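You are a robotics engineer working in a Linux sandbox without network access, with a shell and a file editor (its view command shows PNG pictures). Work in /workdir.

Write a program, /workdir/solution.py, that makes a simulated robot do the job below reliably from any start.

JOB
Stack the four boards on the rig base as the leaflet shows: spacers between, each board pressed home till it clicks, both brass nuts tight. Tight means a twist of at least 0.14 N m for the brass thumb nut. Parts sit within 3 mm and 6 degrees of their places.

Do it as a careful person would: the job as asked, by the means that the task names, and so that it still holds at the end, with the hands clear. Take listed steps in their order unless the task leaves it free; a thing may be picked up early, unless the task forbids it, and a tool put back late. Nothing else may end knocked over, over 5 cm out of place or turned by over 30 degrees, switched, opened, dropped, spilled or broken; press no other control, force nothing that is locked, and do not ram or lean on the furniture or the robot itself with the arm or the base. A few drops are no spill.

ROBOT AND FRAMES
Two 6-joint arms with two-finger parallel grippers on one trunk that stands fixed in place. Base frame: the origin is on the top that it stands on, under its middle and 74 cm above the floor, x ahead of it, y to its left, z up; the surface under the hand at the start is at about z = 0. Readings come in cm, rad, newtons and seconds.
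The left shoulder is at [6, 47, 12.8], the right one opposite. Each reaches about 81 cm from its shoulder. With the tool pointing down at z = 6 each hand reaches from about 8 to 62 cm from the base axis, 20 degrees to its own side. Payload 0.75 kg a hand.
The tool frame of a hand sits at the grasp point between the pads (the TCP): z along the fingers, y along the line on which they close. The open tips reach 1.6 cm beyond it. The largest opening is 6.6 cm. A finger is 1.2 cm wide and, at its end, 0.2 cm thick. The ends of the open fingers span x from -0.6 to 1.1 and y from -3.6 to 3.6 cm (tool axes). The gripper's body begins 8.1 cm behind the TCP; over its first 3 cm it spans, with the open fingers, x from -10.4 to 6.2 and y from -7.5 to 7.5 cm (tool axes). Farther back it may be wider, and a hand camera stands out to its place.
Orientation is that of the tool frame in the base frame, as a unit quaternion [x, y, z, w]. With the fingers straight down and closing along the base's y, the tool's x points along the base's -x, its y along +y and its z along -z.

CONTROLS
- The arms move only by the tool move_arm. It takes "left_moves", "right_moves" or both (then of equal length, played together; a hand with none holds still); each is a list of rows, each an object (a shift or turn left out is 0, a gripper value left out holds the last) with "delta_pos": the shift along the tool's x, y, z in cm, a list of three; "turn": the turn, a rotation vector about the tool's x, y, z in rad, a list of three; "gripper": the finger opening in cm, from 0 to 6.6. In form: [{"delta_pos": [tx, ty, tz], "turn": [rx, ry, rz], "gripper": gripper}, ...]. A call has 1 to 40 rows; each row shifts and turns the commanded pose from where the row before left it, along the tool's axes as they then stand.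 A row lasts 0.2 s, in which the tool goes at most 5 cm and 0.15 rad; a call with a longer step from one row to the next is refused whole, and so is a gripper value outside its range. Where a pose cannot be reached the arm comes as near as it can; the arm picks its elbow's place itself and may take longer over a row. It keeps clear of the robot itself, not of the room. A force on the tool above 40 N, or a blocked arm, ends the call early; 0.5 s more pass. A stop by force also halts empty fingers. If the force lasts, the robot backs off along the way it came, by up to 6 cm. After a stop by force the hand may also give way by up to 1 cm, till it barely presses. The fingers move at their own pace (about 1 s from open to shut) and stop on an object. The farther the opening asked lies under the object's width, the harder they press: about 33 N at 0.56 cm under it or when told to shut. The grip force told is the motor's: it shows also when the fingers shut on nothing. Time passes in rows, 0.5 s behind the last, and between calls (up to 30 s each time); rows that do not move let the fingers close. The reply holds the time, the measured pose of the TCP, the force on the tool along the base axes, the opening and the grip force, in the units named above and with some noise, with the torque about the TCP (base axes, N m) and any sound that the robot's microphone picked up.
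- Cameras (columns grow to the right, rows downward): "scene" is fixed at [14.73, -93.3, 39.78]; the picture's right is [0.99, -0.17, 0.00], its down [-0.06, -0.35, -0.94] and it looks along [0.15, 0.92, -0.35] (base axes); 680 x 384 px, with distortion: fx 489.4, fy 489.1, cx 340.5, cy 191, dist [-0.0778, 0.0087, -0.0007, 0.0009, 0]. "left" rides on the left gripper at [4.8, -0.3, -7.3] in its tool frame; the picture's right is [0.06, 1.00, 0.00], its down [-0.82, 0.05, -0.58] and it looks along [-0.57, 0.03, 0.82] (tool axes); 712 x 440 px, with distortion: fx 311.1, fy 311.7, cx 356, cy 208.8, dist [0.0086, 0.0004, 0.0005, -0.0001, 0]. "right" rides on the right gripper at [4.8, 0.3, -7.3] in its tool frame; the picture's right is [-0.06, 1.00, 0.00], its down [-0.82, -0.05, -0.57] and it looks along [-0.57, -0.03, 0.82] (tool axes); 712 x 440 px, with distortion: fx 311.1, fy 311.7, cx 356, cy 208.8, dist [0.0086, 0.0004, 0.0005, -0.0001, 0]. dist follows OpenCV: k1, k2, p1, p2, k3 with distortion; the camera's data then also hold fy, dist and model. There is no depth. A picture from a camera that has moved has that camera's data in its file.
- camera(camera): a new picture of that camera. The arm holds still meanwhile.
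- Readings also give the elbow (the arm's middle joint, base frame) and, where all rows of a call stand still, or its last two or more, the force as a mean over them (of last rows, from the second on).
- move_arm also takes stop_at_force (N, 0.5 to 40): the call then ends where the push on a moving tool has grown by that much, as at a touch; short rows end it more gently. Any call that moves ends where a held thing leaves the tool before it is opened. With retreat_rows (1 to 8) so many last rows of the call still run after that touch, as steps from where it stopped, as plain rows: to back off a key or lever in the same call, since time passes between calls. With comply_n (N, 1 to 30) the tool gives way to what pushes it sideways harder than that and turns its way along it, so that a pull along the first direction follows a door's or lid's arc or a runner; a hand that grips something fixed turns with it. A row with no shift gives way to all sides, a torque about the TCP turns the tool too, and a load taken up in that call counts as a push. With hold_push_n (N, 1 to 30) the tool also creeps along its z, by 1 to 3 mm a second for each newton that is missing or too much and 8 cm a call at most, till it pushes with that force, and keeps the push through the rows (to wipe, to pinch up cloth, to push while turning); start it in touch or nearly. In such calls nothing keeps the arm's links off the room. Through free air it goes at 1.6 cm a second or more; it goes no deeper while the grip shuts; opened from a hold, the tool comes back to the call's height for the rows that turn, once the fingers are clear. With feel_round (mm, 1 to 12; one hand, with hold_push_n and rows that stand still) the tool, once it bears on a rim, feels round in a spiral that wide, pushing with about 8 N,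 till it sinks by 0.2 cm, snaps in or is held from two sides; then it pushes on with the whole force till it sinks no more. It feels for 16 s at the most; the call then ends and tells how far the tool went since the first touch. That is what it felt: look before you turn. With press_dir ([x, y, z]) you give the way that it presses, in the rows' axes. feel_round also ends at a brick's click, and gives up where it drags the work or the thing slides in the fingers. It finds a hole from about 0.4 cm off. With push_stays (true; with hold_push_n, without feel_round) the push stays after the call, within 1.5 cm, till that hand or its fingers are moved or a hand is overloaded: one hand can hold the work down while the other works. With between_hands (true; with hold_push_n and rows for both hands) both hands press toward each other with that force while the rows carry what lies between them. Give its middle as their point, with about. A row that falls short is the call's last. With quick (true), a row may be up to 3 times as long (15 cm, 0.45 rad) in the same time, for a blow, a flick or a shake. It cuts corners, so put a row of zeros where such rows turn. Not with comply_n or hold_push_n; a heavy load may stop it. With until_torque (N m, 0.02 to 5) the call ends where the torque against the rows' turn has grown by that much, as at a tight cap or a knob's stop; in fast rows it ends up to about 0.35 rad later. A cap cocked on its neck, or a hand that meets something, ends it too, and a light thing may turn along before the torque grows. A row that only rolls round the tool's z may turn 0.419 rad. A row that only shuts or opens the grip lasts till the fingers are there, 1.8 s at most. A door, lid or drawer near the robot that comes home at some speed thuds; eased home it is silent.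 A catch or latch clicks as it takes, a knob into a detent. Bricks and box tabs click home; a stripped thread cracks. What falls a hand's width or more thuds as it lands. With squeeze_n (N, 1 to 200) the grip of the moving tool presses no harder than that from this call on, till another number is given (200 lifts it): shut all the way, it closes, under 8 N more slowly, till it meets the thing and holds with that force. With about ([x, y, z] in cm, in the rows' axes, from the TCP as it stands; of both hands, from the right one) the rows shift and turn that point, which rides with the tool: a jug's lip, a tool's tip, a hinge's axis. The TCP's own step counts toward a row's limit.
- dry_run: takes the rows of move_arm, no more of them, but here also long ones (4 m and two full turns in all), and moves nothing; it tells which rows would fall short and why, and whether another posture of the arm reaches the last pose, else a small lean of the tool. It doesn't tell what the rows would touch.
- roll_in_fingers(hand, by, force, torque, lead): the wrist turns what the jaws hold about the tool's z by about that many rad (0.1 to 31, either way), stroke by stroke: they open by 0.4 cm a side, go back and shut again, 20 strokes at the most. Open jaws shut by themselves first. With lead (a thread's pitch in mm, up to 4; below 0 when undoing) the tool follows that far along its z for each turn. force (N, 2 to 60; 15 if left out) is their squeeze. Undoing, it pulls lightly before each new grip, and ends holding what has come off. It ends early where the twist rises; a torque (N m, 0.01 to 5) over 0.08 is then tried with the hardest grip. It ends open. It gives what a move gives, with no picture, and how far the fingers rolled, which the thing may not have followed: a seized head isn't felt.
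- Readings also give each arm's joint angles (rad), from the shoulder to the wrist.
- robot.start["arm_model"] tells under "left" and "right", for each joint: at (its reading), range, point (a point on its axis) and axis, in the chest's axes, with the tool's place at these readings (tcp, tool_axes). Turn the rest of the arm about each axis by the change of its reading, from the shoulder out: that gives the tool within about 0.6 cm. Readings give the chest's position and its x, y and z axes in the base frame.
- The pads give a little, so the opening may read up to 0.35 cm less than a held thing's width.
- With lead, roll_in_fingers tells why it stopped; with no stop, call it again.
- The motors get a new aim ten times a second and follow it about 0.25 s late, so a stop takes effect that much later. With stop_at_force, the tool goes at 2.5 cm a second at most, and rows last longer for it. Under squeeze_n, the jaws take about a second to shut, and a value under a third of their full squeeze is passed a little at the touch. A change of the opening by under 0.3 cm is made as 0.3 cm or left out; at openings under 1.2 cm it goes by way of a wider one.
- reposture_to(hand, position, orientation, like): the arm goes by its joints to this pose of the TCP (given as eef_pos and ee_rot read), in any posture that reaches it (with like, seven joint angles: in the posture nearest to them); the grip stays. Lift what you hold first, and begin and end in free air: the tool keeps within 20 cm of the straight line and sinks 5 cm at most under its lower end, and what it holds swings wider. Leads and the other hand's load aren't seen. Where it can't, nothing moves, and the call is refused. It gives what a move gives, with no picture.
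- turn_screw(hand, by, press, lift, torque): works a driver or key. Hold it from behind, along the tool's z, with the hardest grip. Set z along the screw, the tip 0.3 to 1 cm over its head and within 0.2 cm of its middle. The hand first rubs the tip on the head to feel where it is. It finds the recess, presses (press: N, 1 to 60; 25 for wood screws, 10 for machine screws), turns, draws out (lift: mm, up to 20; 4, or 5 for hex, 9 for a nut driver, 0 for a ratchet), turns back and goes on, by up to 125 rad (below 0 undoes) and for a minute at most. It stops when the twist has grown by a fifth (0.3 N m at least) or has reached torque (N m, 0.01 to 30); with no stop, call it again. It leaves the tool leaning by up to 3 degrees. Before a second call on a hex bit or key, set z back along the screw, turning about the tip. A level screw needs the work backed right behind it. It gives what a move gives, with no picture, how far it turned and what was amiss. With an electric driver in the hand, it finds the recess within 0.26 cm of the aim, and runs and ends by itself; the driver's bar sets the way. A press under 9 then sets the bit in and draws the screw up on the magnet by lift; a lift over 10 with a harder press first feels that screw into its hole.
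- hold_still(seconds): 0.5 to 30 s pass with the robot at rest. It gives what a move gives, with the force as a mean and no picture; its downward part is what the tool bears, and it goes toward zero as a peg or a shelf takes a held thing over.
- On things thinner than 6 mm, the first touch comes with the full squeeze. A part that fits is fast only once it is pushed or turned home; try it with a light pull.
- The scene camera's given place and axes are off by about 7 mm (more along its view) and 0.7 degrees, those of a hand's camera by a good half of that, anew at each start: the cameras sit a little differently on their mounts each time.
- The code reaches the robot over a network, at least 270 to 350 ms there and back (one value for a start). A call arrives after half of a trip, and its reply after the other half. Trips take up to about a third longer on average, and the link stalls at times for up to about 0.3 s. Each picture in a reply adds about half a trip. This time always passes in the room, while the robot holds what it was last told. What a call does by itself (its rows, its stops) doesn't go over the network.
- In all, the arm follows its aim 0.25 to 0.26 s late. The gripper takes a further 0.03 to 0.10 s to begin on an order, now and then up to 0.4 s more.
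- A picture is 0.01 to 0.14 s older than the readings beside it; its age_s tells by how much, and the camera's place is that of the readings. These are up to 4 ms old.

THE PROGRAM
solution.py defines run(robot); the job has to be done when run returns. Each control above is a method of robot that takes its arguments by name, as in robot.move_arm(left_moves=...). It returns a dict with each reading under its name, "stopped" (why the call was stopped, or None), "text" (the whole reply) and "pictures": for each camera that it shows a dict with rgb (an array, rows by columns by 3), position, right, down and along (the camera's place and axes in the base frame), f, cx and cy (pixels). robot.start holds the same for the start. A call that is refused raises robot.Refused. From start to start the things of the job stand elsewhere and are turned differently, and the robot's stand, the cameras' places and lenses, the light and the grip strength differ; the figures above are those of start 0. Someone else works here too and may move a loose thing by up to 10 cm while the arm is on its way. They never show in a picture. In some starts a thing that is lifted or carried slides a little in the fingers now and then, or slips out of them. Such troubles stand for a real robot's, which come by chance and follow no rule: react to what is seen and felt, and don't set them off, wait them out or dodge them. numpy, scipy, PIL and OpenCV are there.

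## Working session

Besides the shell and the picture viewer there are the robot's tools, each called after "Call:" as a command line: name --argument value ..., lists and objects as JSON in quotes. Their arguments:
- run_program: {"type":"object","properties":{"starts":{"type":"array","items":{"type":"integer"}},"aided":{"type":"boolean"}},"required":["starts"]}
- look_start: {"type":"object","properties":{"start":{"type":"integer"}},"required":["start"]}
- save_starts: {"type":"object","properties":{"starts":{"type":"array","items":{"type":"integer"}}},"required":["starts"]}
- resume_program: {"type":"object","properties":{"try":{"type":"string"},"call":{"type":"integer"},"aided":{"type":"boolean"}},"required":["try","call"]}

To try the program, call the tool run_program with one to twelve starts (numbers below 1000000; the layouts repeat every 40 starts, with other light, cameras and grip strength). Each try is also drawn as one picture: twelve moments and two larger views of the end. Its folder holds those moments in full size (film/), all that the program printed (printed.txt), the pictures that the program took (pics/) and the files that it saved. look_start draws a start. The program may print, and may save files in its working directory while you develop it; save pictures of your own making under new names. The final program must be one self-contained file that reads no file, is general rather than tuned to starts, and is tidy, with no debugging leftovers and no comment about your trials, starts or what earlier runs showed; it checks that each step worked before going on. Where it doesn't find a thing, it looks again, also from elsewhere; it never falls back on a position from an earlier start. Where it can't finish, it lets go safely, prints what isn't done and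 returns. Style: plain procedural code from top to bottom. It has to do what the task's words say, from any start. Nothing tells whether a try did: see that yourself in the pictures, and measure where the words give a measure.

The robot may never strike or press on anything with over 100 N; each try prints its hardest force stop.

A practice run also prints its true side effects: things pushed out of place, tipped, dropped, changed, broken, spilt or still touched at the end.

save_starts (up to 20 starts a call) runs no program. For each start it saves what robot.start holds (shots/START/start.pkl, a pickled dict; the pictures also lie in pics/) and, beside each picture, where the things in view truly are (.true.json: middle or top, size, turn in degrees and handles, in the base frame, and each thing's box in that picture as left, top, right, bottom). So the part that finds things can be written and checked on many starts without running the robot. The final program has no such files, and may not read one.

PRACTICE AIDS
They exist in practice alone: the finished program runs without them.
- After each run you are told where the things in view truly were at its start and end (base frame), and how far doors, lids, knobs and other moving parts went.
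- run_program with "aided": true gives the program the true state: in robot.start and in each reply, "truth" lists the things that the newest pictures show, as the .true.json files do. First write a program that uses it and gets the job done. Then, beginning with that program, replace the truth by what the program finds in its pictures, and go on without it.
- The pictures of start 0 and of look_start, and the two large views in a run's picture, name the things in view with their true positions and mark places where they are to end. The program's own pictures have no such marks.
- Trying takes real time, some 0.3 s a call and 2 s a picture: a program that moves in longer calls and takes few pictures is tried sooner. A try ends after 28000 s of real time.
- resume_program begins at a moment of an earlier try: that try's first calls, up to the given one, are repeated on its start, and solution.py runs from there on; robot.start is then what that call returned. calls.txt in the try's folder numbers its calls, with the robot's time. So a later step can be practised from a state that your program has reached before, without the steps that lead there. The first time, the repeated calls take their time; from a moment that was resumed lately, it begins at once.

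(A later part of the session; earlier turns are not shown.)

View /workdir/tmp/endmont.png

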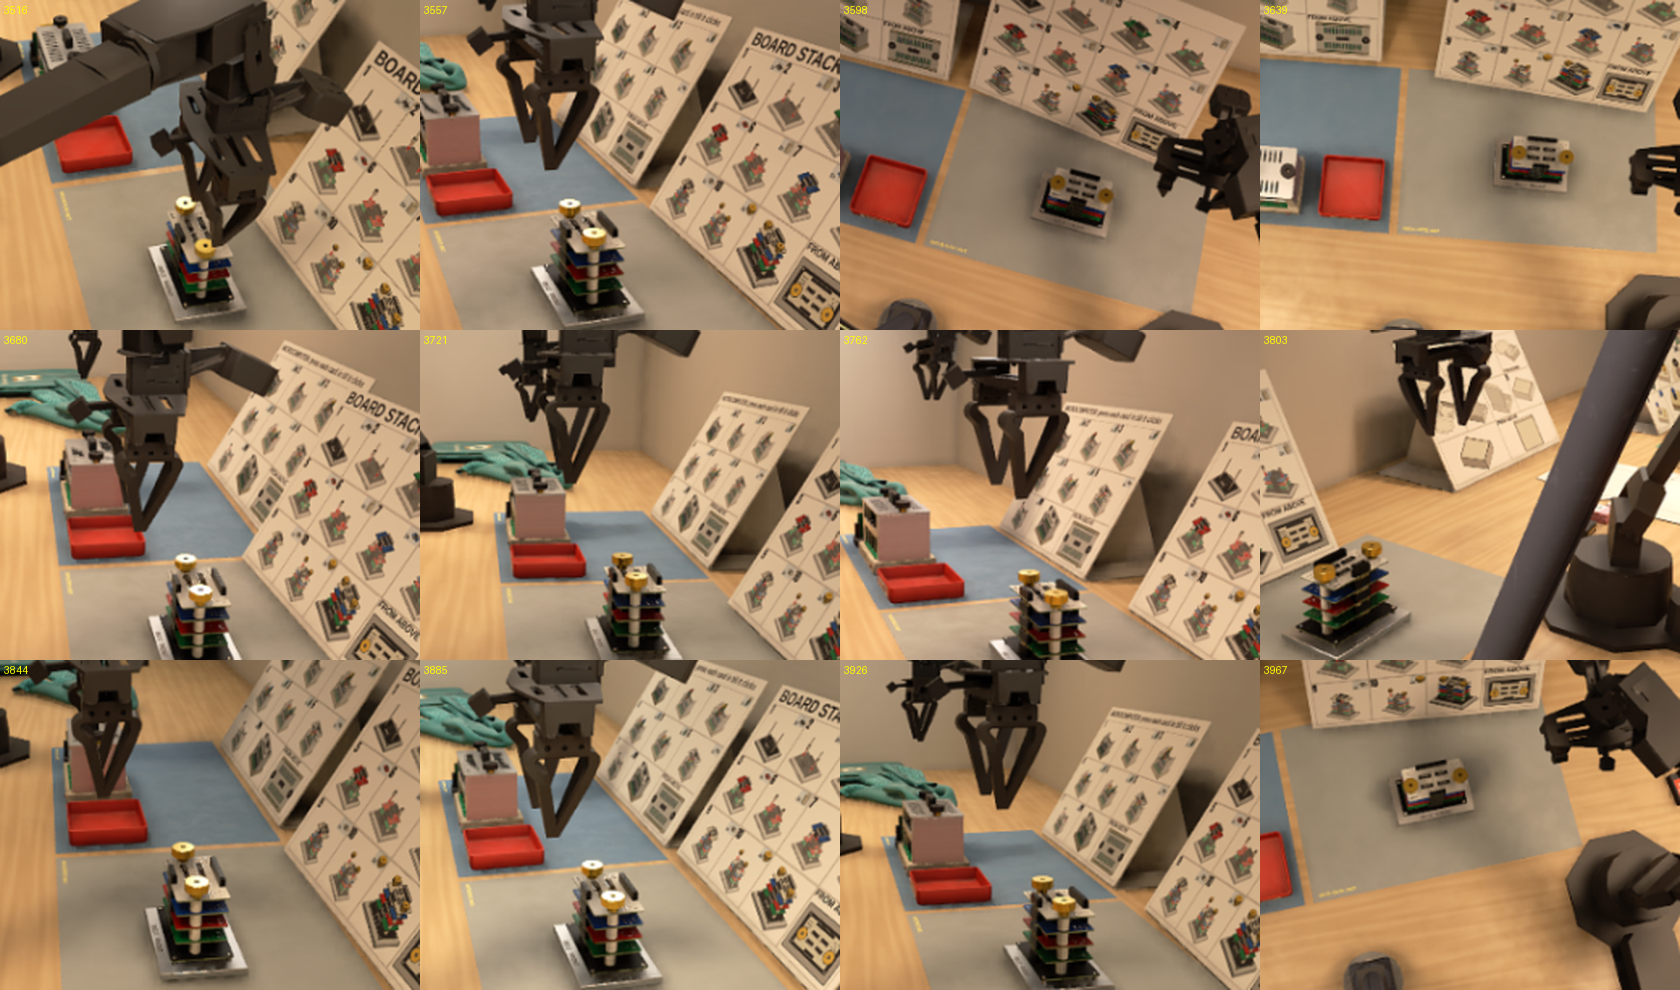

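Call:
run_program --starts '[4008,4049,4090,4131,4172,4213,4254,4295,4336,4377,4418,4459]'

```text
start 4008: the program ran to its end; ended at 952 s after 500 calls; force stops 0; side effects: none; picture: runs/058_start4008/film.png
truly, at the start (base frame, cm): nylon spacer middle [24.5, -22.5, 0.8], turned -121.0 degrees; nylon spacer middle [29.0, -42.3, 0.8], turned -101.0 degrees; nylon spacer middle [16.9, -19.2, 0.8], turned -83.0 degrees; nylon spacer middle [19.2, -35.9, 0.8], turned -82.0 degrees; nylon spacer middle [12.8, -17.5, 0.8], turned -77.0 degrees; nylon spacer middle [26.8, -7.2, 0.8], turned -128.0 degrees; nylon spacer middle [17.9, -38.7, 0.8], turned -85.0 degrees; green rig board middle [45.8, -34.1, 1.1], turned -89.0 degrees; red rig board middle [32.6, -11.1, 1.1], turned -97.0 degrees; blue rig board middle [35.7, -42.1, 1.1], turned -90.0 degrees; white rig board middle [46.8, -16.0, 1.1], turned -85.0 degrees; brass thumb nut middle [25.9, -26.6, 0.9], turned -74.0 degrees; brass thumb nut middle [21.4, -28.2, 0.9], turned 152.0 degrees; card stand middle [27.0, 39.0, 2.2], turned -90.0 degrees; rig base middle [35.5, -27.0, 4.8], turned -90.0 degrees; cage lid middle [28.0, 24.0, 11.5], turned -90.0 degrees
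truly, at the end (base frame, cm): nylon spacer middle [34.9, -31.2, 4.3], turned -151.0 degrees; nylon spacer middle [34.9, -31.2, 7.7], turned -123.0 degrees; nylon spacer middle [35.0, -31.2, 2.6], turned 172.0 degrees; nylon spacer middle [35.0, -31.1, 6.0], turned -124.0 degrees; green rig board middle [35.5, -27.0, 3.5], turned -90.0 degrees; red rig board middle [35.5, -27.0, 5.2], turned -90.0 degrees; blue rig board middle [35.5, -27.0, 6.9], turned -90.0 degrees; white rig board middle [35.5, -27.0, 8.6], turned -90.0 degrees; brass thumb nut middle [34.9, -22.8, 9.5], turned -90.0 degrees; brass thumb nut middle [34.9, -31.2, 9.5], turned 100.0 degrees; rig base middle [35.5, -27.0, 4.8], turned -90.0 degrees; cage lid middle [28.0, 24.0, 11.5], turned -90.0 degrees; card cage middle [28.0, 24.0, 5.8], turned -90.0 degrees; thumb nut middle [28.0, 16.8, 11.4], turned -90.0 degrees; leaflet middle [64.0, 24.0, 13.3], turned -90.0 degrees; leaflet middle [63.0, -30.9, 13.3], turned -92.0 degrees
The nut on the right rod is tightened with a twist of 0.35 N m.
The nut on the left rod is tightened with a twist of 0.43 N m.
The four boards are stacked and clicked home, and both nuts are tight.

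start 4049: the program ran to its end; ended at 932 s after 489 calls; force stops 0; side effects: none; picture: runs/058_start4049/film.png
truly, at the start (base frame, cm): nylon spacer middle [27.9, -20.1, 0.8], turned -77.0 degrees; nylon spacer middle [19.9, -22.1, 0.8], turned -84.0 degrees; nylon spacer middle [22.5, -14.8, 0.8], turned -62.0 degrees; nylon spacer middle [21.3, -25.4, 0.8], turned -61.0 degrees; nylon spacer middle [25.5, -13.8, 0.8], turned -72.0 degrees; nylon spacer middle [35.6, -31.6, 0.8], turned -108.0 degrees; nylon spacer middle [17.0, -5.6, 0.8], turned -81.0 degrees; nylon spacer middle [28.0, -35.4, 0.8], turned -102.0 degrees; green rig board middle [46.3, -36.7, 1.1], turned -83.0 degrees; red rig board middle [32.8, -3.2, 1.1], turned -81.0 degrees; blue rig board middle [35.2, -41.0, 1.1], turned -67.0 degrees; white rig board middle [44.0, -5.0, 1.1], turned 159.0 degrees; brass thumb nut middle [23.7, -20.9, 0.9], turned 123.0 degrees; brass thumb nut middle [25.8, -26.2, 0.9], turned -85.0 degrees; thumb nut middle [28.0, 36.2, 11.4], turned -90.0 degrees; card stand middle [27.0, 44.0, 2.2], turned -90.0 degrees
truly, at the end (base frame, cm): nylon spacer middle [34.6, -26.1, 6.0], turned -117.0 degrees; nylon spacer middle [34.6, -26.1, 4.3], turned -150.0 degrees; nylon spacer middle [34.7, -26.1, 7.7], turned -155.0 degrees; nylon spacer middle [34.7, -26.1, 2.6], turned -137.0 degrees; green rig board middle [35.3, -21.9, 3.5], turned -91.0 degrees; red rig board middle [35.3, -21.9, 5.2], turned -91.0 degrees; blue rig board middle [35.3, -21.9, 6.9], turned -91.0 degrees; white rig board middle [35.3, -21.9, 8.6], turned -91.0 degrees; brass thumb nut middle [34.8, -17.7, 9.5], turned 74.0 degrees; brass thumb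 nut middle [34.7, -26.1, 9.5], turned -138.0 degrees; thumb nut middle [28.0, 36.2, 11.4], turned -90.0 degrees; card stand middle [27.0, 44.0, 2.2], turned -90.0 degrees; cage lid middle [28.0, 29.0, 11.5], turned -90.0 degrees; card cage middle [28.0, 29.0, 5.8], turned -90.0 degrees; thumb nut middle [28.0, 21.8, 11.4], turned -90.0 degrees; rig base middle [35.3, -21.9, 4.8], turned -91.0 degrees
The nut on the right rod is tightened with a twist of 0.38 N m.
The nut on the left rod is tightened with a twist of 0.31 N m.
The four boards are stacked and clicked home, and both nuts are tight.

start 4090: the program ran to its end; ended at 979 s after 526 calls; force stops 0; side effects: none; picture: runs/058_start4090/film.png
truly, at the start (base frame, cm): nylon spacer middle [21.6, -19.0, 0.8], turned -91.0 degrees; nylon spacer middle [26.1, -26.7, 0.8], turned -92.0 degrees; nylon spacer middle [22.2, -9.7, 0.8], turned -75.0 degrees; nylon spacer middle [27.6, -32.7, 0.8], turned -108.0 degrees; nylon spacer middle [13.7, -14.3, 0.8], turned -80.0 degrees; nylon spacer middle [30.2, -45.1, 0.8], turned -111.0 degrees; nylon spacer middle [15.7, -3.6, 0.8], turned -55.0 degrees; nylon spacer middle [24.3, -39.0, 0.8], turned -99.0 degrees; green rig board middle [44.6, -37.5, 1.1], turned -93.0 degrees; red rig board middle [32.1, -5.6, 1.1], turned -94.0 degrees; blue rig board middle [36.2, -37.5, 1.1], turned -78.0 degrees; white rig board middle [42.6, -4.9, 1.1], turned -104.0 degrees; brass thumb nut middle [21.7, -26.5, 0.9], turned -112.0 degrees; brass thumb nut middle [25.2, -21.7, 0.9], turned -76.0 degrees; thumb nut middle [28.0, 36.2, 11.4], turned -90.0 degrees; processor card middle [28.0, 33.2, 6.6], turned -90.0 degrees
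truly, at the end (base frame, cm): green rig board middle [35.6, -22.0, 3.5], turned -90.0 degrees; red rig board middle [35.6, -22.0, 5.2], turned -90.0 degrees; blue rig board middle [35.6, -22.0, 6.9], turned -90.0 degrees; white rig board middle [35.6, -22.0, 8.6], turned -90.0 degrees; brass thumb nut middle [35.0, -26.2, 9.5], turned -165.0 degrees; brass thumb nut middle [27.6, -20.0, 1.2], turned -101.0 degrees; thumb nut middle [28.0, 36.2, 11.4], turned -90.0 degrees; processor card middle [28.0, 33.2, 6.6], turned -90.0 degrees; card stand middle [27.0, 44.0, 2.2], turned -90.0 degrees; cage lid middle [28.0, 29.0, 11.5], turned -90.0 degrees; new card middle [28.0, 30.4, 6.6], turned -90.0 degrees; program card middle [28.0, 27.6, 6.6], turned -90.0 degrees; card cage middle [28.0, 29.0, 5.8], turned -90.0 degrees; serial card middle [28.0, 24.8, 6.6], turned -90.0 degrees; thumb nut middle [28.0, 21.8, 11.4], turned -90.0 degrees; rig base middle [35.6, -22.0, 4.8], turned -90.0 degrees
The nut on the right rod left the fingers.
The nut on the right rod is tightened with a twist of 0.36 N m.
Stopped, because no nut was found. Not done: nut on the left rod

start 4131: the program ran to its end; ended at 988 s after 500 calls; force stops 0; side effects: none; picture: runs/058_start4131/film.png
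truly, at the start (base frame, cm): nylon spacer middle [28.0, -19.0, 0.8], turned -87.0 degrees; nylon spacer middle [25.6, -28.1, 0.8], turned -90.0 degrees; nylon spacer middle [17.4, -16.7, 0.8], turned -29.0 degrees; nylon spacer middle [17.8, -26.4, 0.8], turned -124.0 degrees; nylon spacer middle [30.2, -12.7, 0.8], turned -43.0 degrees; nylon spacer middle [20.9, -29.8, 0.8], turned -98.0 degrees; nylon spacer middle [25.4, -9.5, 0.8], turned -58.0 degrees; nylon spacer middle [19.5, -44.3, 0.8], turned -28.0 degrees; green rig board middle [44.6, -38.1, 1.1], turned -45.0 degrees; red rig board middle [35.8, -2.5, 1.1], turned -110.0 degrees; blue rig board middle [32.5, -42.7, 1.1], turned -73.0 degrees; white rig board middle [45.4, -8.9, 1.1], turned -100.0 degrees; brass thumb nut middle [22.7, -17.8, 0.9], turned -74.0 degrees; brass thumb nut middle [22.3, -24.7, 0.9], turned -98.0 degrees; thumb nut middle [28.0, 36.2, 11.4], turned -90.0 degrees; cage lid middle [28.0, 29.0, 11.5], turned -90.0 degrees
truly, at the end (base frame, cm): nylon spacer middle [34.9, -26.1, 6.0], turned -133.0 degrees; nylon spacer middle [34.9, -26.2, 7.7], turned 176.0 degrees; nylon spacer middle [34.9, -26.2, 2.6], turned -123.0 degrees; nylon spacer middle [34.9, -26.1, 4.3], turned -50.0 degrees; green rig board middle [35.5, -21.9, 3.5], turned -90.0 degrees; red rig board middle [35.5, -21.9, 5.2], turned -90.0 degrees; blue rig board middle [35.5, -21.9, 6.9], turned -90.0 degrees; white rig board middle [35.5, -21.9, 8.6], turned -90.0 degrees; brass thumb nut middle [34.9, -26.1, 9.5], turned -150.0 degrees; brass thumb nut middle [34.9, -17.7, 9.5], turned -152.0 degrees; thumb nut middle [28.0, 36.2, 11.4], turned -90.0 degrees; cage lid middle [28.0, 29.0, 11.5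], turned -90.0 degrees; card stand middle [27.0, 44.0, 2.2], turned -90.0 degrees; rig base middle [35.5, -21.9, 4.8], turned -90.0 degrees; card cage middle [28.0, 29.0, 5.8], turned -90.0 degrees; thumb nut middle [28.0, 21.8, 11.4], turned -90.0 degrees
The nut on the right rod is tightened with a twist of 0.34 N m.
The nut on the left rod is tightened with a twist of 0.35 N m.
The four boards are stacked and clicked home, and both nuts are tight.

start 4172: the program ran to its end; ended at 926 s after 503 calls; force stops 0; side effects: none; picture: runs/058_start4172/film.png
truly, at the start (base frame, cm): nylon spacer middle [28.4, -12.1, 0.8], turned -102.0 degrees; nylon spacer middle [21.4, -32.7, 0.8], turned -94.0 degrees; nylon spacer middle [26.6, -18.4, 0.8], turned -94.0 degrees; nylon spacer middle [25.7, -22.2, 0.8], turned -121.0 degrees; nylon spacer middle [19.4, -14.6, 0.8], turned -107.0 degrees; nylon spacer middle [26.2, -39.4, 0.8], turned 81.0 degrees; nylon spacer middle [16.9, -2.7, 0.8], turned -62.0 degrees; nylon spacer middle [35.3, -48.5, 0.8], turned 166.0 degrees; green rig board middle [43.6, -42.4, 1.1], turned -85.0 degrees; red rig board middle [33.6, -7.6, 1.1], turned -90.0 degrees; blue rig board middle [33.7, -36.9, 1.1], turned -93.0 degrees; white rig board middle [41.5, -2.8, 1.1], turned -83.0 degrees; brass thumb nut middle [21.9, -19.2, 0.9], turned -103.0 degrees; brass thumb nut middle [21.4, -23.8, 0.9], turned -108.0 degrees; thumb nut middle [28.0, 36.2, 11.4], turned -90.0 degrees; processor card middle [28.0, 33.2, 6.6], turned -90.0 degrees
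truly, at the end (base frame, cm): green rig board middle [35.6, -22.0, 3.5], turned -90.0 degrees; red rig board middle [35.6, -22.0, 5.2], turned -90.0 degrees; blue rig board middle [35.6, -22.0, 6.9], turned -90.0 degrees; white rig board middle [35.6, -22.0, 8.6], turned -90.0 degrees; brass thumb nut middle [34.9, -26.2, 9.5], turned -169.0 degrees; brass thumb nut middle [35.0, -17.8, 9.5], turned -167.0 degrees; thumb nut middle [28.0, 36.2, 11.4], turned -90.0 degrees; processor card middle [28.0, 33.2, 6.6], turned -90.0 degrees; card stand middle [27.0, 44.0, 2.2], turned -90.0 degrees; cage lid middle [28.0, 29.0, 11.5], turned -90.0 degrees; card cage middle [28.0, 29.0, 5.8], turned -90.0 degrees; thumb nut middle [28.0, 21.8, 11.4], turned -90.0 degrees; rig base middle [35.6, -22.0, 4.8], turned -90.0 degrees; leaflet middle [64.0, 29.0, 13.3], turned -90.0 degrees; black cartridge middle [27.0, -67.6, 0.9], turned -84.0 degrees; red tray middle [28.3, 11.4, 1.3], turned -90.0 degrees
The nut on the right rod is tightened with a twist of 0.28 N m.
The nut on the left rod is tightened with a twist of 0.34 N m.
The four boards are stacked and clicked home, and both nuts are tight.

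start 4213: the program ran to its end; ended at 1023 s after 510 calls; force stops 0; side effects: none; picture: runs/058_start4213/film.png
truly, at the start (base frame, cm): nylon spacer middle [21.3, -11.9, 0.8], turned -28.0 degrees; nylon spacer middle [19.2, -27.2, 0.8], turned -64.0 degrees; nylon spacer middle [20.8, -15.8, 0.8], turned -109.0 degrees; nylon spacer middle [26.3, -33.2, 0.8], turned -69.0 degrees; nylon spacer middle [22.0, -40.9, 0.8], turned -70.0 degrees; nylon spacer middle [36.4, 3.0, 0.8], turned -99.0 degrees; nylon spacer middle [23.5, -46.0, 0.8], turned 130.0 degrees; green rig board middle [42.8, -38.7, 1.1], turned -69.0 degrees; red rig board middle [31.6, -7.1, 1.1], turned -96.0 degrees; blue rig board middle [32.0, -39.4, 1.1], turned -93.0 degrees; white rig board middle [42.4, -3.9, 1.1], turned -83.0 degrees; brass thumb nut middle [27.0, -16.8, 0.9], turned -95.0 degrees; brass thumb nut middle [24.0, -21.4, 0.9], turned -130.0 degrees; red tray middle [28.3, 11.4, 1.3], turned -90.0 degrees; thumb nut middle [28.0, 21.8, 11.4], turned -90.0 degrees; rig base middle [35.5, -22.0, 4.8], turned -90.0 degrees
truly, at the end (base frame, cm): nylon spacer middle [34.5, -25.9, 7.7], turned 177.0 degrees; nylon spacer middle [34.5, -25.9, 6.0], turned -94.0 degrees; nylon spacer middle [34.5, -25.9, 2.6], turned -159.0 degrees; nylon spacer middle [34.5, -25.9, 4.3], turned 126.0 degrees; green rig board middle [35.3, -21.7, 3.5], turned -93.0 degrees; red rig board middle [35.3, -21.7, 5.2], turned -93.0 degrees; blue rig board middle [35.3, -21.7, 6.9], turned -93.0 degrees; white rig board middle [35.3, -21.7, 8.6], turned -93.0 degrees; brass thumb nut middle [34.9, -17.5, 9.5], turned -107.0 degrees; brass thumb nut middle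 [34.5, -25.9, 9.5], turned -165.0 degrees; thumb nut middle [28.0, 36.2, 11.4], turned -90.0 degrees; cage lid middle [28.0, 29.0, 11.5], turned -90.0 degrees; card stand middle [27.0, 44.0, 2.2], turned -90.0 degrees; thumb nut middle [28.0, 21.8, 11.4], turned -90.0 degrees; card cage middle [28.0, 29.0, 5.8], turned -90.0 degrees; rig base middle [35.3, -21.7, 4.8], turned -93.0 degrees
The nut on the right rod is tightened with a twist of 0.33 N m.
The nut on the left rod is tightened with a twist of 0.38 N m.
The four boards are stacked and clicked home, and both nuts are tight.

start 4254: the program ran to its end; ended at 1024 s after 518 calls; force stops 0; side effects: none; picture: runs/058_start4254/film.png
truly, at the start (base frame, cm): nylon spacer middle [24.2, -13.6, 0.8], turned 129.0 degrees; nylon spacer middle [21.5, -32.3, 0.8], turned -97.0 degrees; nylon spacer middle [18.6, -10.0, 0.8], turned -93.0 degrees; nylon spacer middle [28.1, -29.3, 0.8], turned -112.0 degrees; nylon spacer middle [12.7, -18.9, 0.8], turned -114.0 degrees; nylon spacer middle [18.8, -37.4, 0.8], turned -109.0 degrees; nylon spacer middle [38.1, 6.2, 0.8], turned -88.0 degrees; nylon spacer middle [38.3, -31.8, 0.8], turned -105.0 degrees; green rig board middle [41.4, -42.2, 1.1], turned -87.0 degrees; red rig board middle [34.4, -5.7, 1.1], turned -78.0 degrees; blue rig board middle [32.8, -39.5, 1.1], turned -84.0 degrees; white rig board middle [42.8, -4.2, 1.1], turned -90.0 degrees; brass thumb nut middle [26.5, -19.0, 0.9], turned 17.0 degrees; brass thumb nut middle [23.6, -26.6, 0.9], turned -150.0 degrees; thumb nut middle [28.0, 21.8, 11.4], turned -90.0 degrees; red tray middle [28.3, 11.4, 1.3], turned -90.0 degrees
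truly, at the end (base frame, cm): nylon spacer middle [35.0, -17.6, 4.3], turned 65.0 degrees; nylon spacer middle [35.1, -17.6, 7.7], turned -150.0 degrees; nylon spacer middle [35.1, -17.6, 6.0], turned 177.0 degrees; nylon spacer middle [35.0, -17.6, 2.6], turned -131.0 degrees; nylon spacer middle [34.7, -26.0, 2.6], turned 169.0 degrees; green rig board middle [35.5, -21.8, 3.5], turned -92.0 degrees; red rig board middle [35.5, -21.8, 5.2], turned -92.0 degrees; blue rig board middle [35.5, -21.8, 6.9], turned -92.0 degrees; white rig board middle [35.5, -21.8, 8.6], turned -92.0 degrees; brass thumb nut middle [34.7, -26.0, 9.5], turned -17.0 degrees; brass thumb nut middle [35.0, -17.6, 9.5], turned 164.0 degrees; cage lid middle [28.0, 29.0, 11.5], turned -90.0 degrees; program card middle [28.0, 27.6, 6.6], turned -90.0 degrees; thumb nut middle [28.0, 21.8, 11.4], turned -90.0 degrees; serial card middle [28.0, 24.8, 6.6], turned -90.0 degrees; card cage middle [28.0, 29.0, 5.8], turned -90.0 degrees
The nut on the right rod is tightened with a twist of 0.41 N m.
The nut on the left rod is tightened with a twist of 0.35 N m.
The four boards are stacked and clicked home, and both nuts are tight.

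start 4295: the program ran to its end; ended at 947 s after 491 calls; force stops 0; side effects: none; picture: runs/058_start4295/film.png
truly, at the start (base frame, cm): nylon spacer middle [17.2, -12.9, 0.8], turned -106.0 degrees; nylon spacer middle [22.9, -19.1, 0.8], turned -114.0 degrees; nylon spacer middle [16.7, -22.9, 0.8], turned -115.0 degrees; nylon spacer middle [20.0, -29.1, 0.8], turned 128.0 degrees; nylon spacer middle [16.0, -31.1, 0.8], turned -123.0 degrees; green rig board middle [38.3, -37.1, 1.1], turned -75.0 degrees; red rig board middle [30.6, 0.5, 1.1], turned -89.0 degrees; blue rig board middle [28.5, -38.0, 1.1], turned -84.0 degrees; white rig board middle [40.5, 0.9, 1.1], turned 134.0 degrees; brass thumb nut middle [16.4, -18.3, 0.9], turned -106.0 degrees; brass thumb nut middle [22.3, -12.8, 0.9], turned -90.0 degrees; thumb nut middle [23.0, 41.2, 11.4], turned -90.0 degrees; processor card middle [23.0, 38.2, 6.6], turned -90.0 degrees; cage lid middle [23.0, 34.0, 11.5], turned -90.0 degrees; new card middle [23.0, 35.4, 6.6], turned -90.0 degrees; program card middle [23.0, 32.6, 6.6], turned -90.0 degrees
truly, at the end (base frame, cm): nylon spacer middle [29.9, -21.1, 4.3], turned 180.0 degrees; nylon spacer middle [29.8, -21.1, 6.0], turned -126.0 degrees; nylon spacer middle [29.9, -21.2, 7.7], turned -177.0 degrees; nylon spacer middle [29.8, -21.1, 2.6], turned 79.0 degrees; green rig board middle [30.5, -16.9, 3.5], turned -90.0 degrees; red rig board middle [30.5, -16.9, 5.2], turned -90.0 degrees; blue rig board middle [30.5, -16.9, 6.9], turned -90.0 degrees; white rig board middle [30.5, -16.9, 8.6], turned -90.0 degrees; brass thumb nut middle [29.9, -21.1, 9.5], turned 166.0 degrees; brass thumb nut middle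 [29.9, -12.7, 9.5], turned -90.0 degrees; thumb nut middle [23.0, 41.2, 11.4], turned -90.0 degrees; processor card middle [23.0, 38.2, 6.6], turned -90.0 degrees; cage lid middle [23.0, 34.0, 11.5], turned -90.0 degrees; new card middle [23.0, 35.4, 6.6], turned -90.0 degrees; program card middle [23.0, 32.6, 6.6], turned -90.0 degrees; leaflet middle [59.0, 34.0, 13.3], turned -90.0 degrees
The nut on the right rod is tightened with a twist of 0.33 N m.
The nut on the left rod is tightened with a twist of 0.35 N m.
The four boards are stacked and clicked home, and both nuts are tight.

start 4336: the program ran to its end; ended at 1009 s after 535 calls; force stops 0; side effects: none; picture: runs/058_start4336/film.png
truly, at the start (base frame, cm): nylon spacer middle [27.0, -18.2, 0.8], turned 7.0 degrees; nylon spacer middle [26.3, -23.3, 0.8], turned -80.0 degrees; nylon spacer middle [30.2, -11.7, 0.8], turned -99.0 degrees; nylon spacer middle [29.2, -37.8, 0.8], turned 173.0 degrees; nylon spacer middle [30.2, -33.3, 0.8], turned -60.0 degrees; nylon spacer middle [26.9, -9.1, 0.8], turned -122.0 degrees; nylon spacer middle [21.1, -36.0, 0.8], turned -104.0 degrees; green rig board middle [46.7, -40.8, 1.1], turned -104.0 degrees; red rig board middle [33.2, -1.8, 1.1], turned -77.0 degrees; blue rig board middle [38.0, -41.9, 1.1], turned -95.0 degrees; white rig board middle [44.8, -6.6, 1.1], turned -82.0 degrees; brass thumb nut middle [20.8, -20.7, 0.9], turned -114.0 degrees; brass thumb nut middle [22.3, -27.2, 0.9], turned -98.0 degrees; thumb nut middle [28.0, 36.2, 11.4], turned -90.0 degrees; cage lid middle [28.0, 29.0, 11.5], turned -90.0 degrees; card stand middle [27.0, 44.0, 2.2], turned -90.0 degrees
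truly, at the end (base frame, cm): nylon spacer middle [34.9, -26.1, 7.7], turned 8.0 degrees; nylon spacer middle [34.9, -26.1, 6.0], turned -89.0 degrees; nylon spacer middle [35.0, -26.1, 2.6], turned -46.0 degrees; nylon spacer middle [34.9, -26.1, 4.3], turned -92.0 degrees; green rig board middle [35.6, -21.9, 3.5], turned -90.0 degrees; red rig board middle [35.6, -21.9, 5.2], turned -90.0 degrees; blue rig board middle [35.6, -21.9, 6.9], turned -90.0 degrees; white rig board middle [35.6, -21.9, 8.6], turned -90.0 degrees; brass thumb nut middle [35.0, -17.7, 9.5], turned 177.0 degrees; brass thumb nut middle [34.9, -26.1, 9.5], turned -163.0 degrees; thumb nut middle [28.0, 36.2, 11.4], turned -90.0 degrees; cage lid middle [28.0, 29.0, 11.5], turned -90.0 degrees; card stand middle [27.0, 44.0, 2.2], turned -90.0 degrees; rig base middle [35.6, -21.9, 4.8], turned -90.0 degrees; thumb nut middle [28.0, 21.8, 11.4], turned -90.0 degrees; card cage middle [28.0, 29.0, 5.8], turned -90.0 degrees
The nut on the right rod is tightened with a twist of 0.33 N m.
The nut on the left rod is tightened with a twist of 0.27 N m.
The four boards are stacked and clicked home, and both nuts are tight.

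start 4377: the program ran to its end; ended at 1068 s after 535 calls; force stops 0; side effects: none; picture: runs/058_start4377/film.png
truly, at the start (base frame, cm): nylon spacer middle [22.3, -27.7, 0.8], turned -97.0 degrees; nylon spacer middle [14.6, -31.3, 0.8], turned -101.0 degrees; nylon spacer middle [18.1, -16.9, 0.8], turned -100.0 degrees; nylon spacer middle [17.5, -37.5, 0.8], turned -60.0 degrees; nylon spacer middle [20.8, -8.6, 0.8], turned -68.0 degrees; nylon spacer middle [21.9, -31.5, 0.8], turned -57.0 degrees; nylon spacer middle [19.4, -4.6, 0.8], turned -100.0 degrees; nylon spacer middle [18.1, -52.2, 0.8], turned -121.0 degrees; green rig board middle [38.9, -43.7, 1.1], turned 152.0 degrees; red rig board middle [27.4, -11.7, 1.1], turned -105.0 degrees; blue rig board middle [27.7, -42.2, 1.1], turned -91.0 degrees; white rig board middle [40.8, -7.3, 1.1], turned -109.0 degrees; brass thumb nut middle [17.0, -22.8, 0.9], turned -61.0 degrees; brass thumb nut middle [21.8, -23.1, 0.9], turned 82.0 degrees; cage lid middle [23.0, 24.0, 11.5], turned -90.0 degrees; rig base middle [30.5, -27.0, 4.8], turned -90.0 degrees
truly, at the end (base frame, cm): nylon spacer middle [29.9, -31.1, 7.7], turned -97.0 degrees; nylon spacer middle [29.9, -31.1, 2.6], turned -135.0 degrees; nylon spacer middle [29.9, -31.1, 4.3], turned -66.0 degrees; nylon spacer middle [30.0, -31.2, 6.0], turned -94.0 degrees; green rig board middle [30.5, -26.9, 3.5], turned -90.0 degrees; red rig board middle [30.5, -26.9, 5.2], turned -90.0 degrees; blue rig board middle [30.5, -26.9, 6.9], turned -90.0 degrees; white rig board middle [30.5, -26.9, 8.6], turned -90.0 degrees; brass thumb nut middle [29.9, -22.7, 9.5], turned -143.0 degrees; brass thumb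 nut middle [30.0, -31.1, 9.5], turned 70.0 degrees; rig base middle [30.5, -26.9, 4.8], turned -90.0 degrees; leaflet middle [59.0, 24.0, 13.3], turned -90.0 degrees; card cage middle [23.0, 24.0, 5.8], turned -90.0 degrees; leaflet middle [57.4, -29.9, 13.3], turned -89.0 degrees; black cartridge middle [22.0, -72.6, 0.9], turned -84.0 degrees
The nut on the right rod is tightened with a twist of 0.35 N m.
The nut on the left rod is tightened with a twist of 0.41 N m.
The four boards are stacked and clicked home, and both nuts are tight.

start 4418: the program ran to its end; ended at 335 s after 178 calls; force stops 0; side effects: stack spacer is still touched; picture: runs/058_start4418/film.png
truly, at the start (base frame, cm): nylon spacer middle [20.7, -22.0, 0.8], turned -64.0 degrees; nylon spacer middle [19.9, -34.2, 0.8], turned -122.0 degrees; nylon spacer middle [14.9, -20.8, 0.8], turned 165.0 degrees; nylon spacer middle [20.6, -38.1, 0.8], turned -58.0 degrees; nylon spacer middle [17.0, -8.0, 0.8], turned -21.0 degrees; nylon spacer middle [16.0, -39.5, 0.8], turned -78.0 degrees; nylon spacer middle [16.2, -12.7, 0.8], turned -111.0 degrees; nylon spacer middle [34.7, -53.4, 0.8], turned -51.0 degrees; green rig board middle [37.7, -42.1, 1.1], turned -77.0 degrees; red rig board middle [28.2, -7.8, 1.1], turned -76.0 degrees; blue rig board middle [28.3, -41.5, 1.1], turned -99.0 degrees; white rig board middle [38.8, -10.8, 1.1], turned -92.0 degrees; brass thumb nut middle [16.8, -27.7, 0.9], turned -100.0 degrees; brass thumb nut middle [20.9, -29.4, 0.9], turned -90.0 degrees; thumb nut middle [23.0, 31.2, 11.4], turned -90.0 degrees; leaflet middle [57.0, -32.4, 13.3], turned -84.0 degrees
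truly, at the end (base frame, cm): nylon spacer middle [14.9, -20.8, 0.8], turned 165.0 degrees; nylon spacer middle [17.0, -8.0, 0.8], turned -21.0 degrees; nylon spacer middle [15.5, -39.6, 8.7], turned -76.0 degrees; nylon spacer middle [16.2, -12.7, 0.8], turned -111.0 degrees; green rig board middle [30.5, -27.0, 3.5], turned -90.0 degrees; red rig board middle [30.5, -27.0, 5.2], turned -90.0 degrees; blue rig board middle [28.3, -41.5, 1.1], turned -99.0 degrees; white rig board middle [38.8, -10.8, 1.1], turned -92.0 degrees; brass thumb nut middle [16.8, -27.7, 0.9], turned -100.0 degrees; brass thumb nut middle [20.9, -29.4, 0.9], turned -90.0 degrees; rig base middle [30.5, -27.0, 4.8], turned -90.0 degrees; thumb nut middle [23.0, 31.2, 11.4], turned -90.0 degrees; processor card middle [23.0, 28.2, 6.6], turned -90.0 degrees; card stand middle [22.0, 39.0, 2.2], turned -90.0 degrees; cage lid middle [23.0, 24.0, 11.5], turned -90.0 degrees; new card middle [23.0, 25.4, 6.6], turned -90.0 degrees
Stopped, because the arm was stopped on its way. Not done: spacer on the right rod, spacer on the left rod, blue board, spacer on the right rod, spacer on the left rod, white board, nut on the right rod, nut on the left rod
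The hand could not be taken clear: the arm was stopped on its way

start 4459: the program ran to its end; ended at 1010 s after 552 calls; force stops 0; side effects: none; picture: runs/058_start4459/film.png
truly, at the start (base frame, cm): nylon spacer middle [27.8, -11.2, 0.8], turned -114.0 degrees; nylon spacer middle [16.5, -6.1, 0.8], turned -78.0 degrees; nylon spacer middle [34.1, -22.1, 0.8], turned -97.0 degrees; nylon spacer middle [22.7, 3.7, 0.8], turned -57.0 degrees; nylon spacer middle [20.0, -0.6, 0.8], turned -52.0 degrees; green rig board middle [42.1, -26.7, 1.1], turned -91.0 degrees; red rig board middle [32.9, 4.9, 1.1], turned -86.0 degrees; blue rig board middle [33.8, -31.4, 1.1], turned -79.0 degrees; white rig board middle [41.1, 4.6, 1.1], turned -89.0 degrees; brass thumb nut middle [23.1, -14.5, 0.9], turned -114.0 degrees; brass thumb nut middle [18.4, -11.7, 0.9], turned 1.0 degrees; black cartridge middle [27.0, -57.6, 0.9], turned -84.0 degrees; red tray middle [28.3, 21.4, 1.3], turned -90.0 degrees; rig base middle [35.5, -12.0, 4.8], turned -90.0 degrees; thumb nut middle [28.0, 31.8, 11.4], turned -90.0 degrees; leaflet middle [58.9, -6.9, 13.3], turned -83.0 degrees
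truly, at the end (base frame, cm): nylon spacer middle [34.7, -16.0, 6.0], turned -115.0 degrees; nylon spacer middle [34.8, -7.6, 6.0], turned 12.0 degrees; nylon spacer middle [34.8, -7.7, 7.7], turned -151.0 degrees; nylon spacer middle [34.7, -16.1, 2.6], turned -178.0 degrees; nylon spacer middle [34.8, -7.6, 4.3], turned -136.0 degrees; nylon spacer middle [34.7, -16.0, 4.3], turned -113.0 degrees; nylon spacer middle [34.8, -16.0, 7.7], turned -128.0 degrees; nylon spacer middle [34.8, -7.6, 2.6], turned 45.0 degrees; green rig board middle [35.4, -11.9, 3.5], turned -91.0 degrees; red rig board middle [35.4, -11.9, 5.2], turned -91.0 degrees; blue rig board middle [35.4, -11.9, 6.9], turned -91.0 degrees; white rig board middle [35.4, -11.9, 8.6], turned -91.0 degrees; brass thumb nut middle [34.8, -7.6, 9.5], turned -152.0 degrees; brass thumb nut middle [34.7, -16.0, 9.5], turned -68.0 degrees; cage lid middle [28.0, 39.0, 11.5], turned -90.0 degrees; thumb nut middle [28.0, 31.8, 11.4], turned -90.0 degrees
The nut on the right rod is tightened with a twist of 0.24 N m.
The nut on the left rod is tightened with a twist of 0.24 N m.
The four boards are stacked and clicked home, and both nuts are tight.
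```

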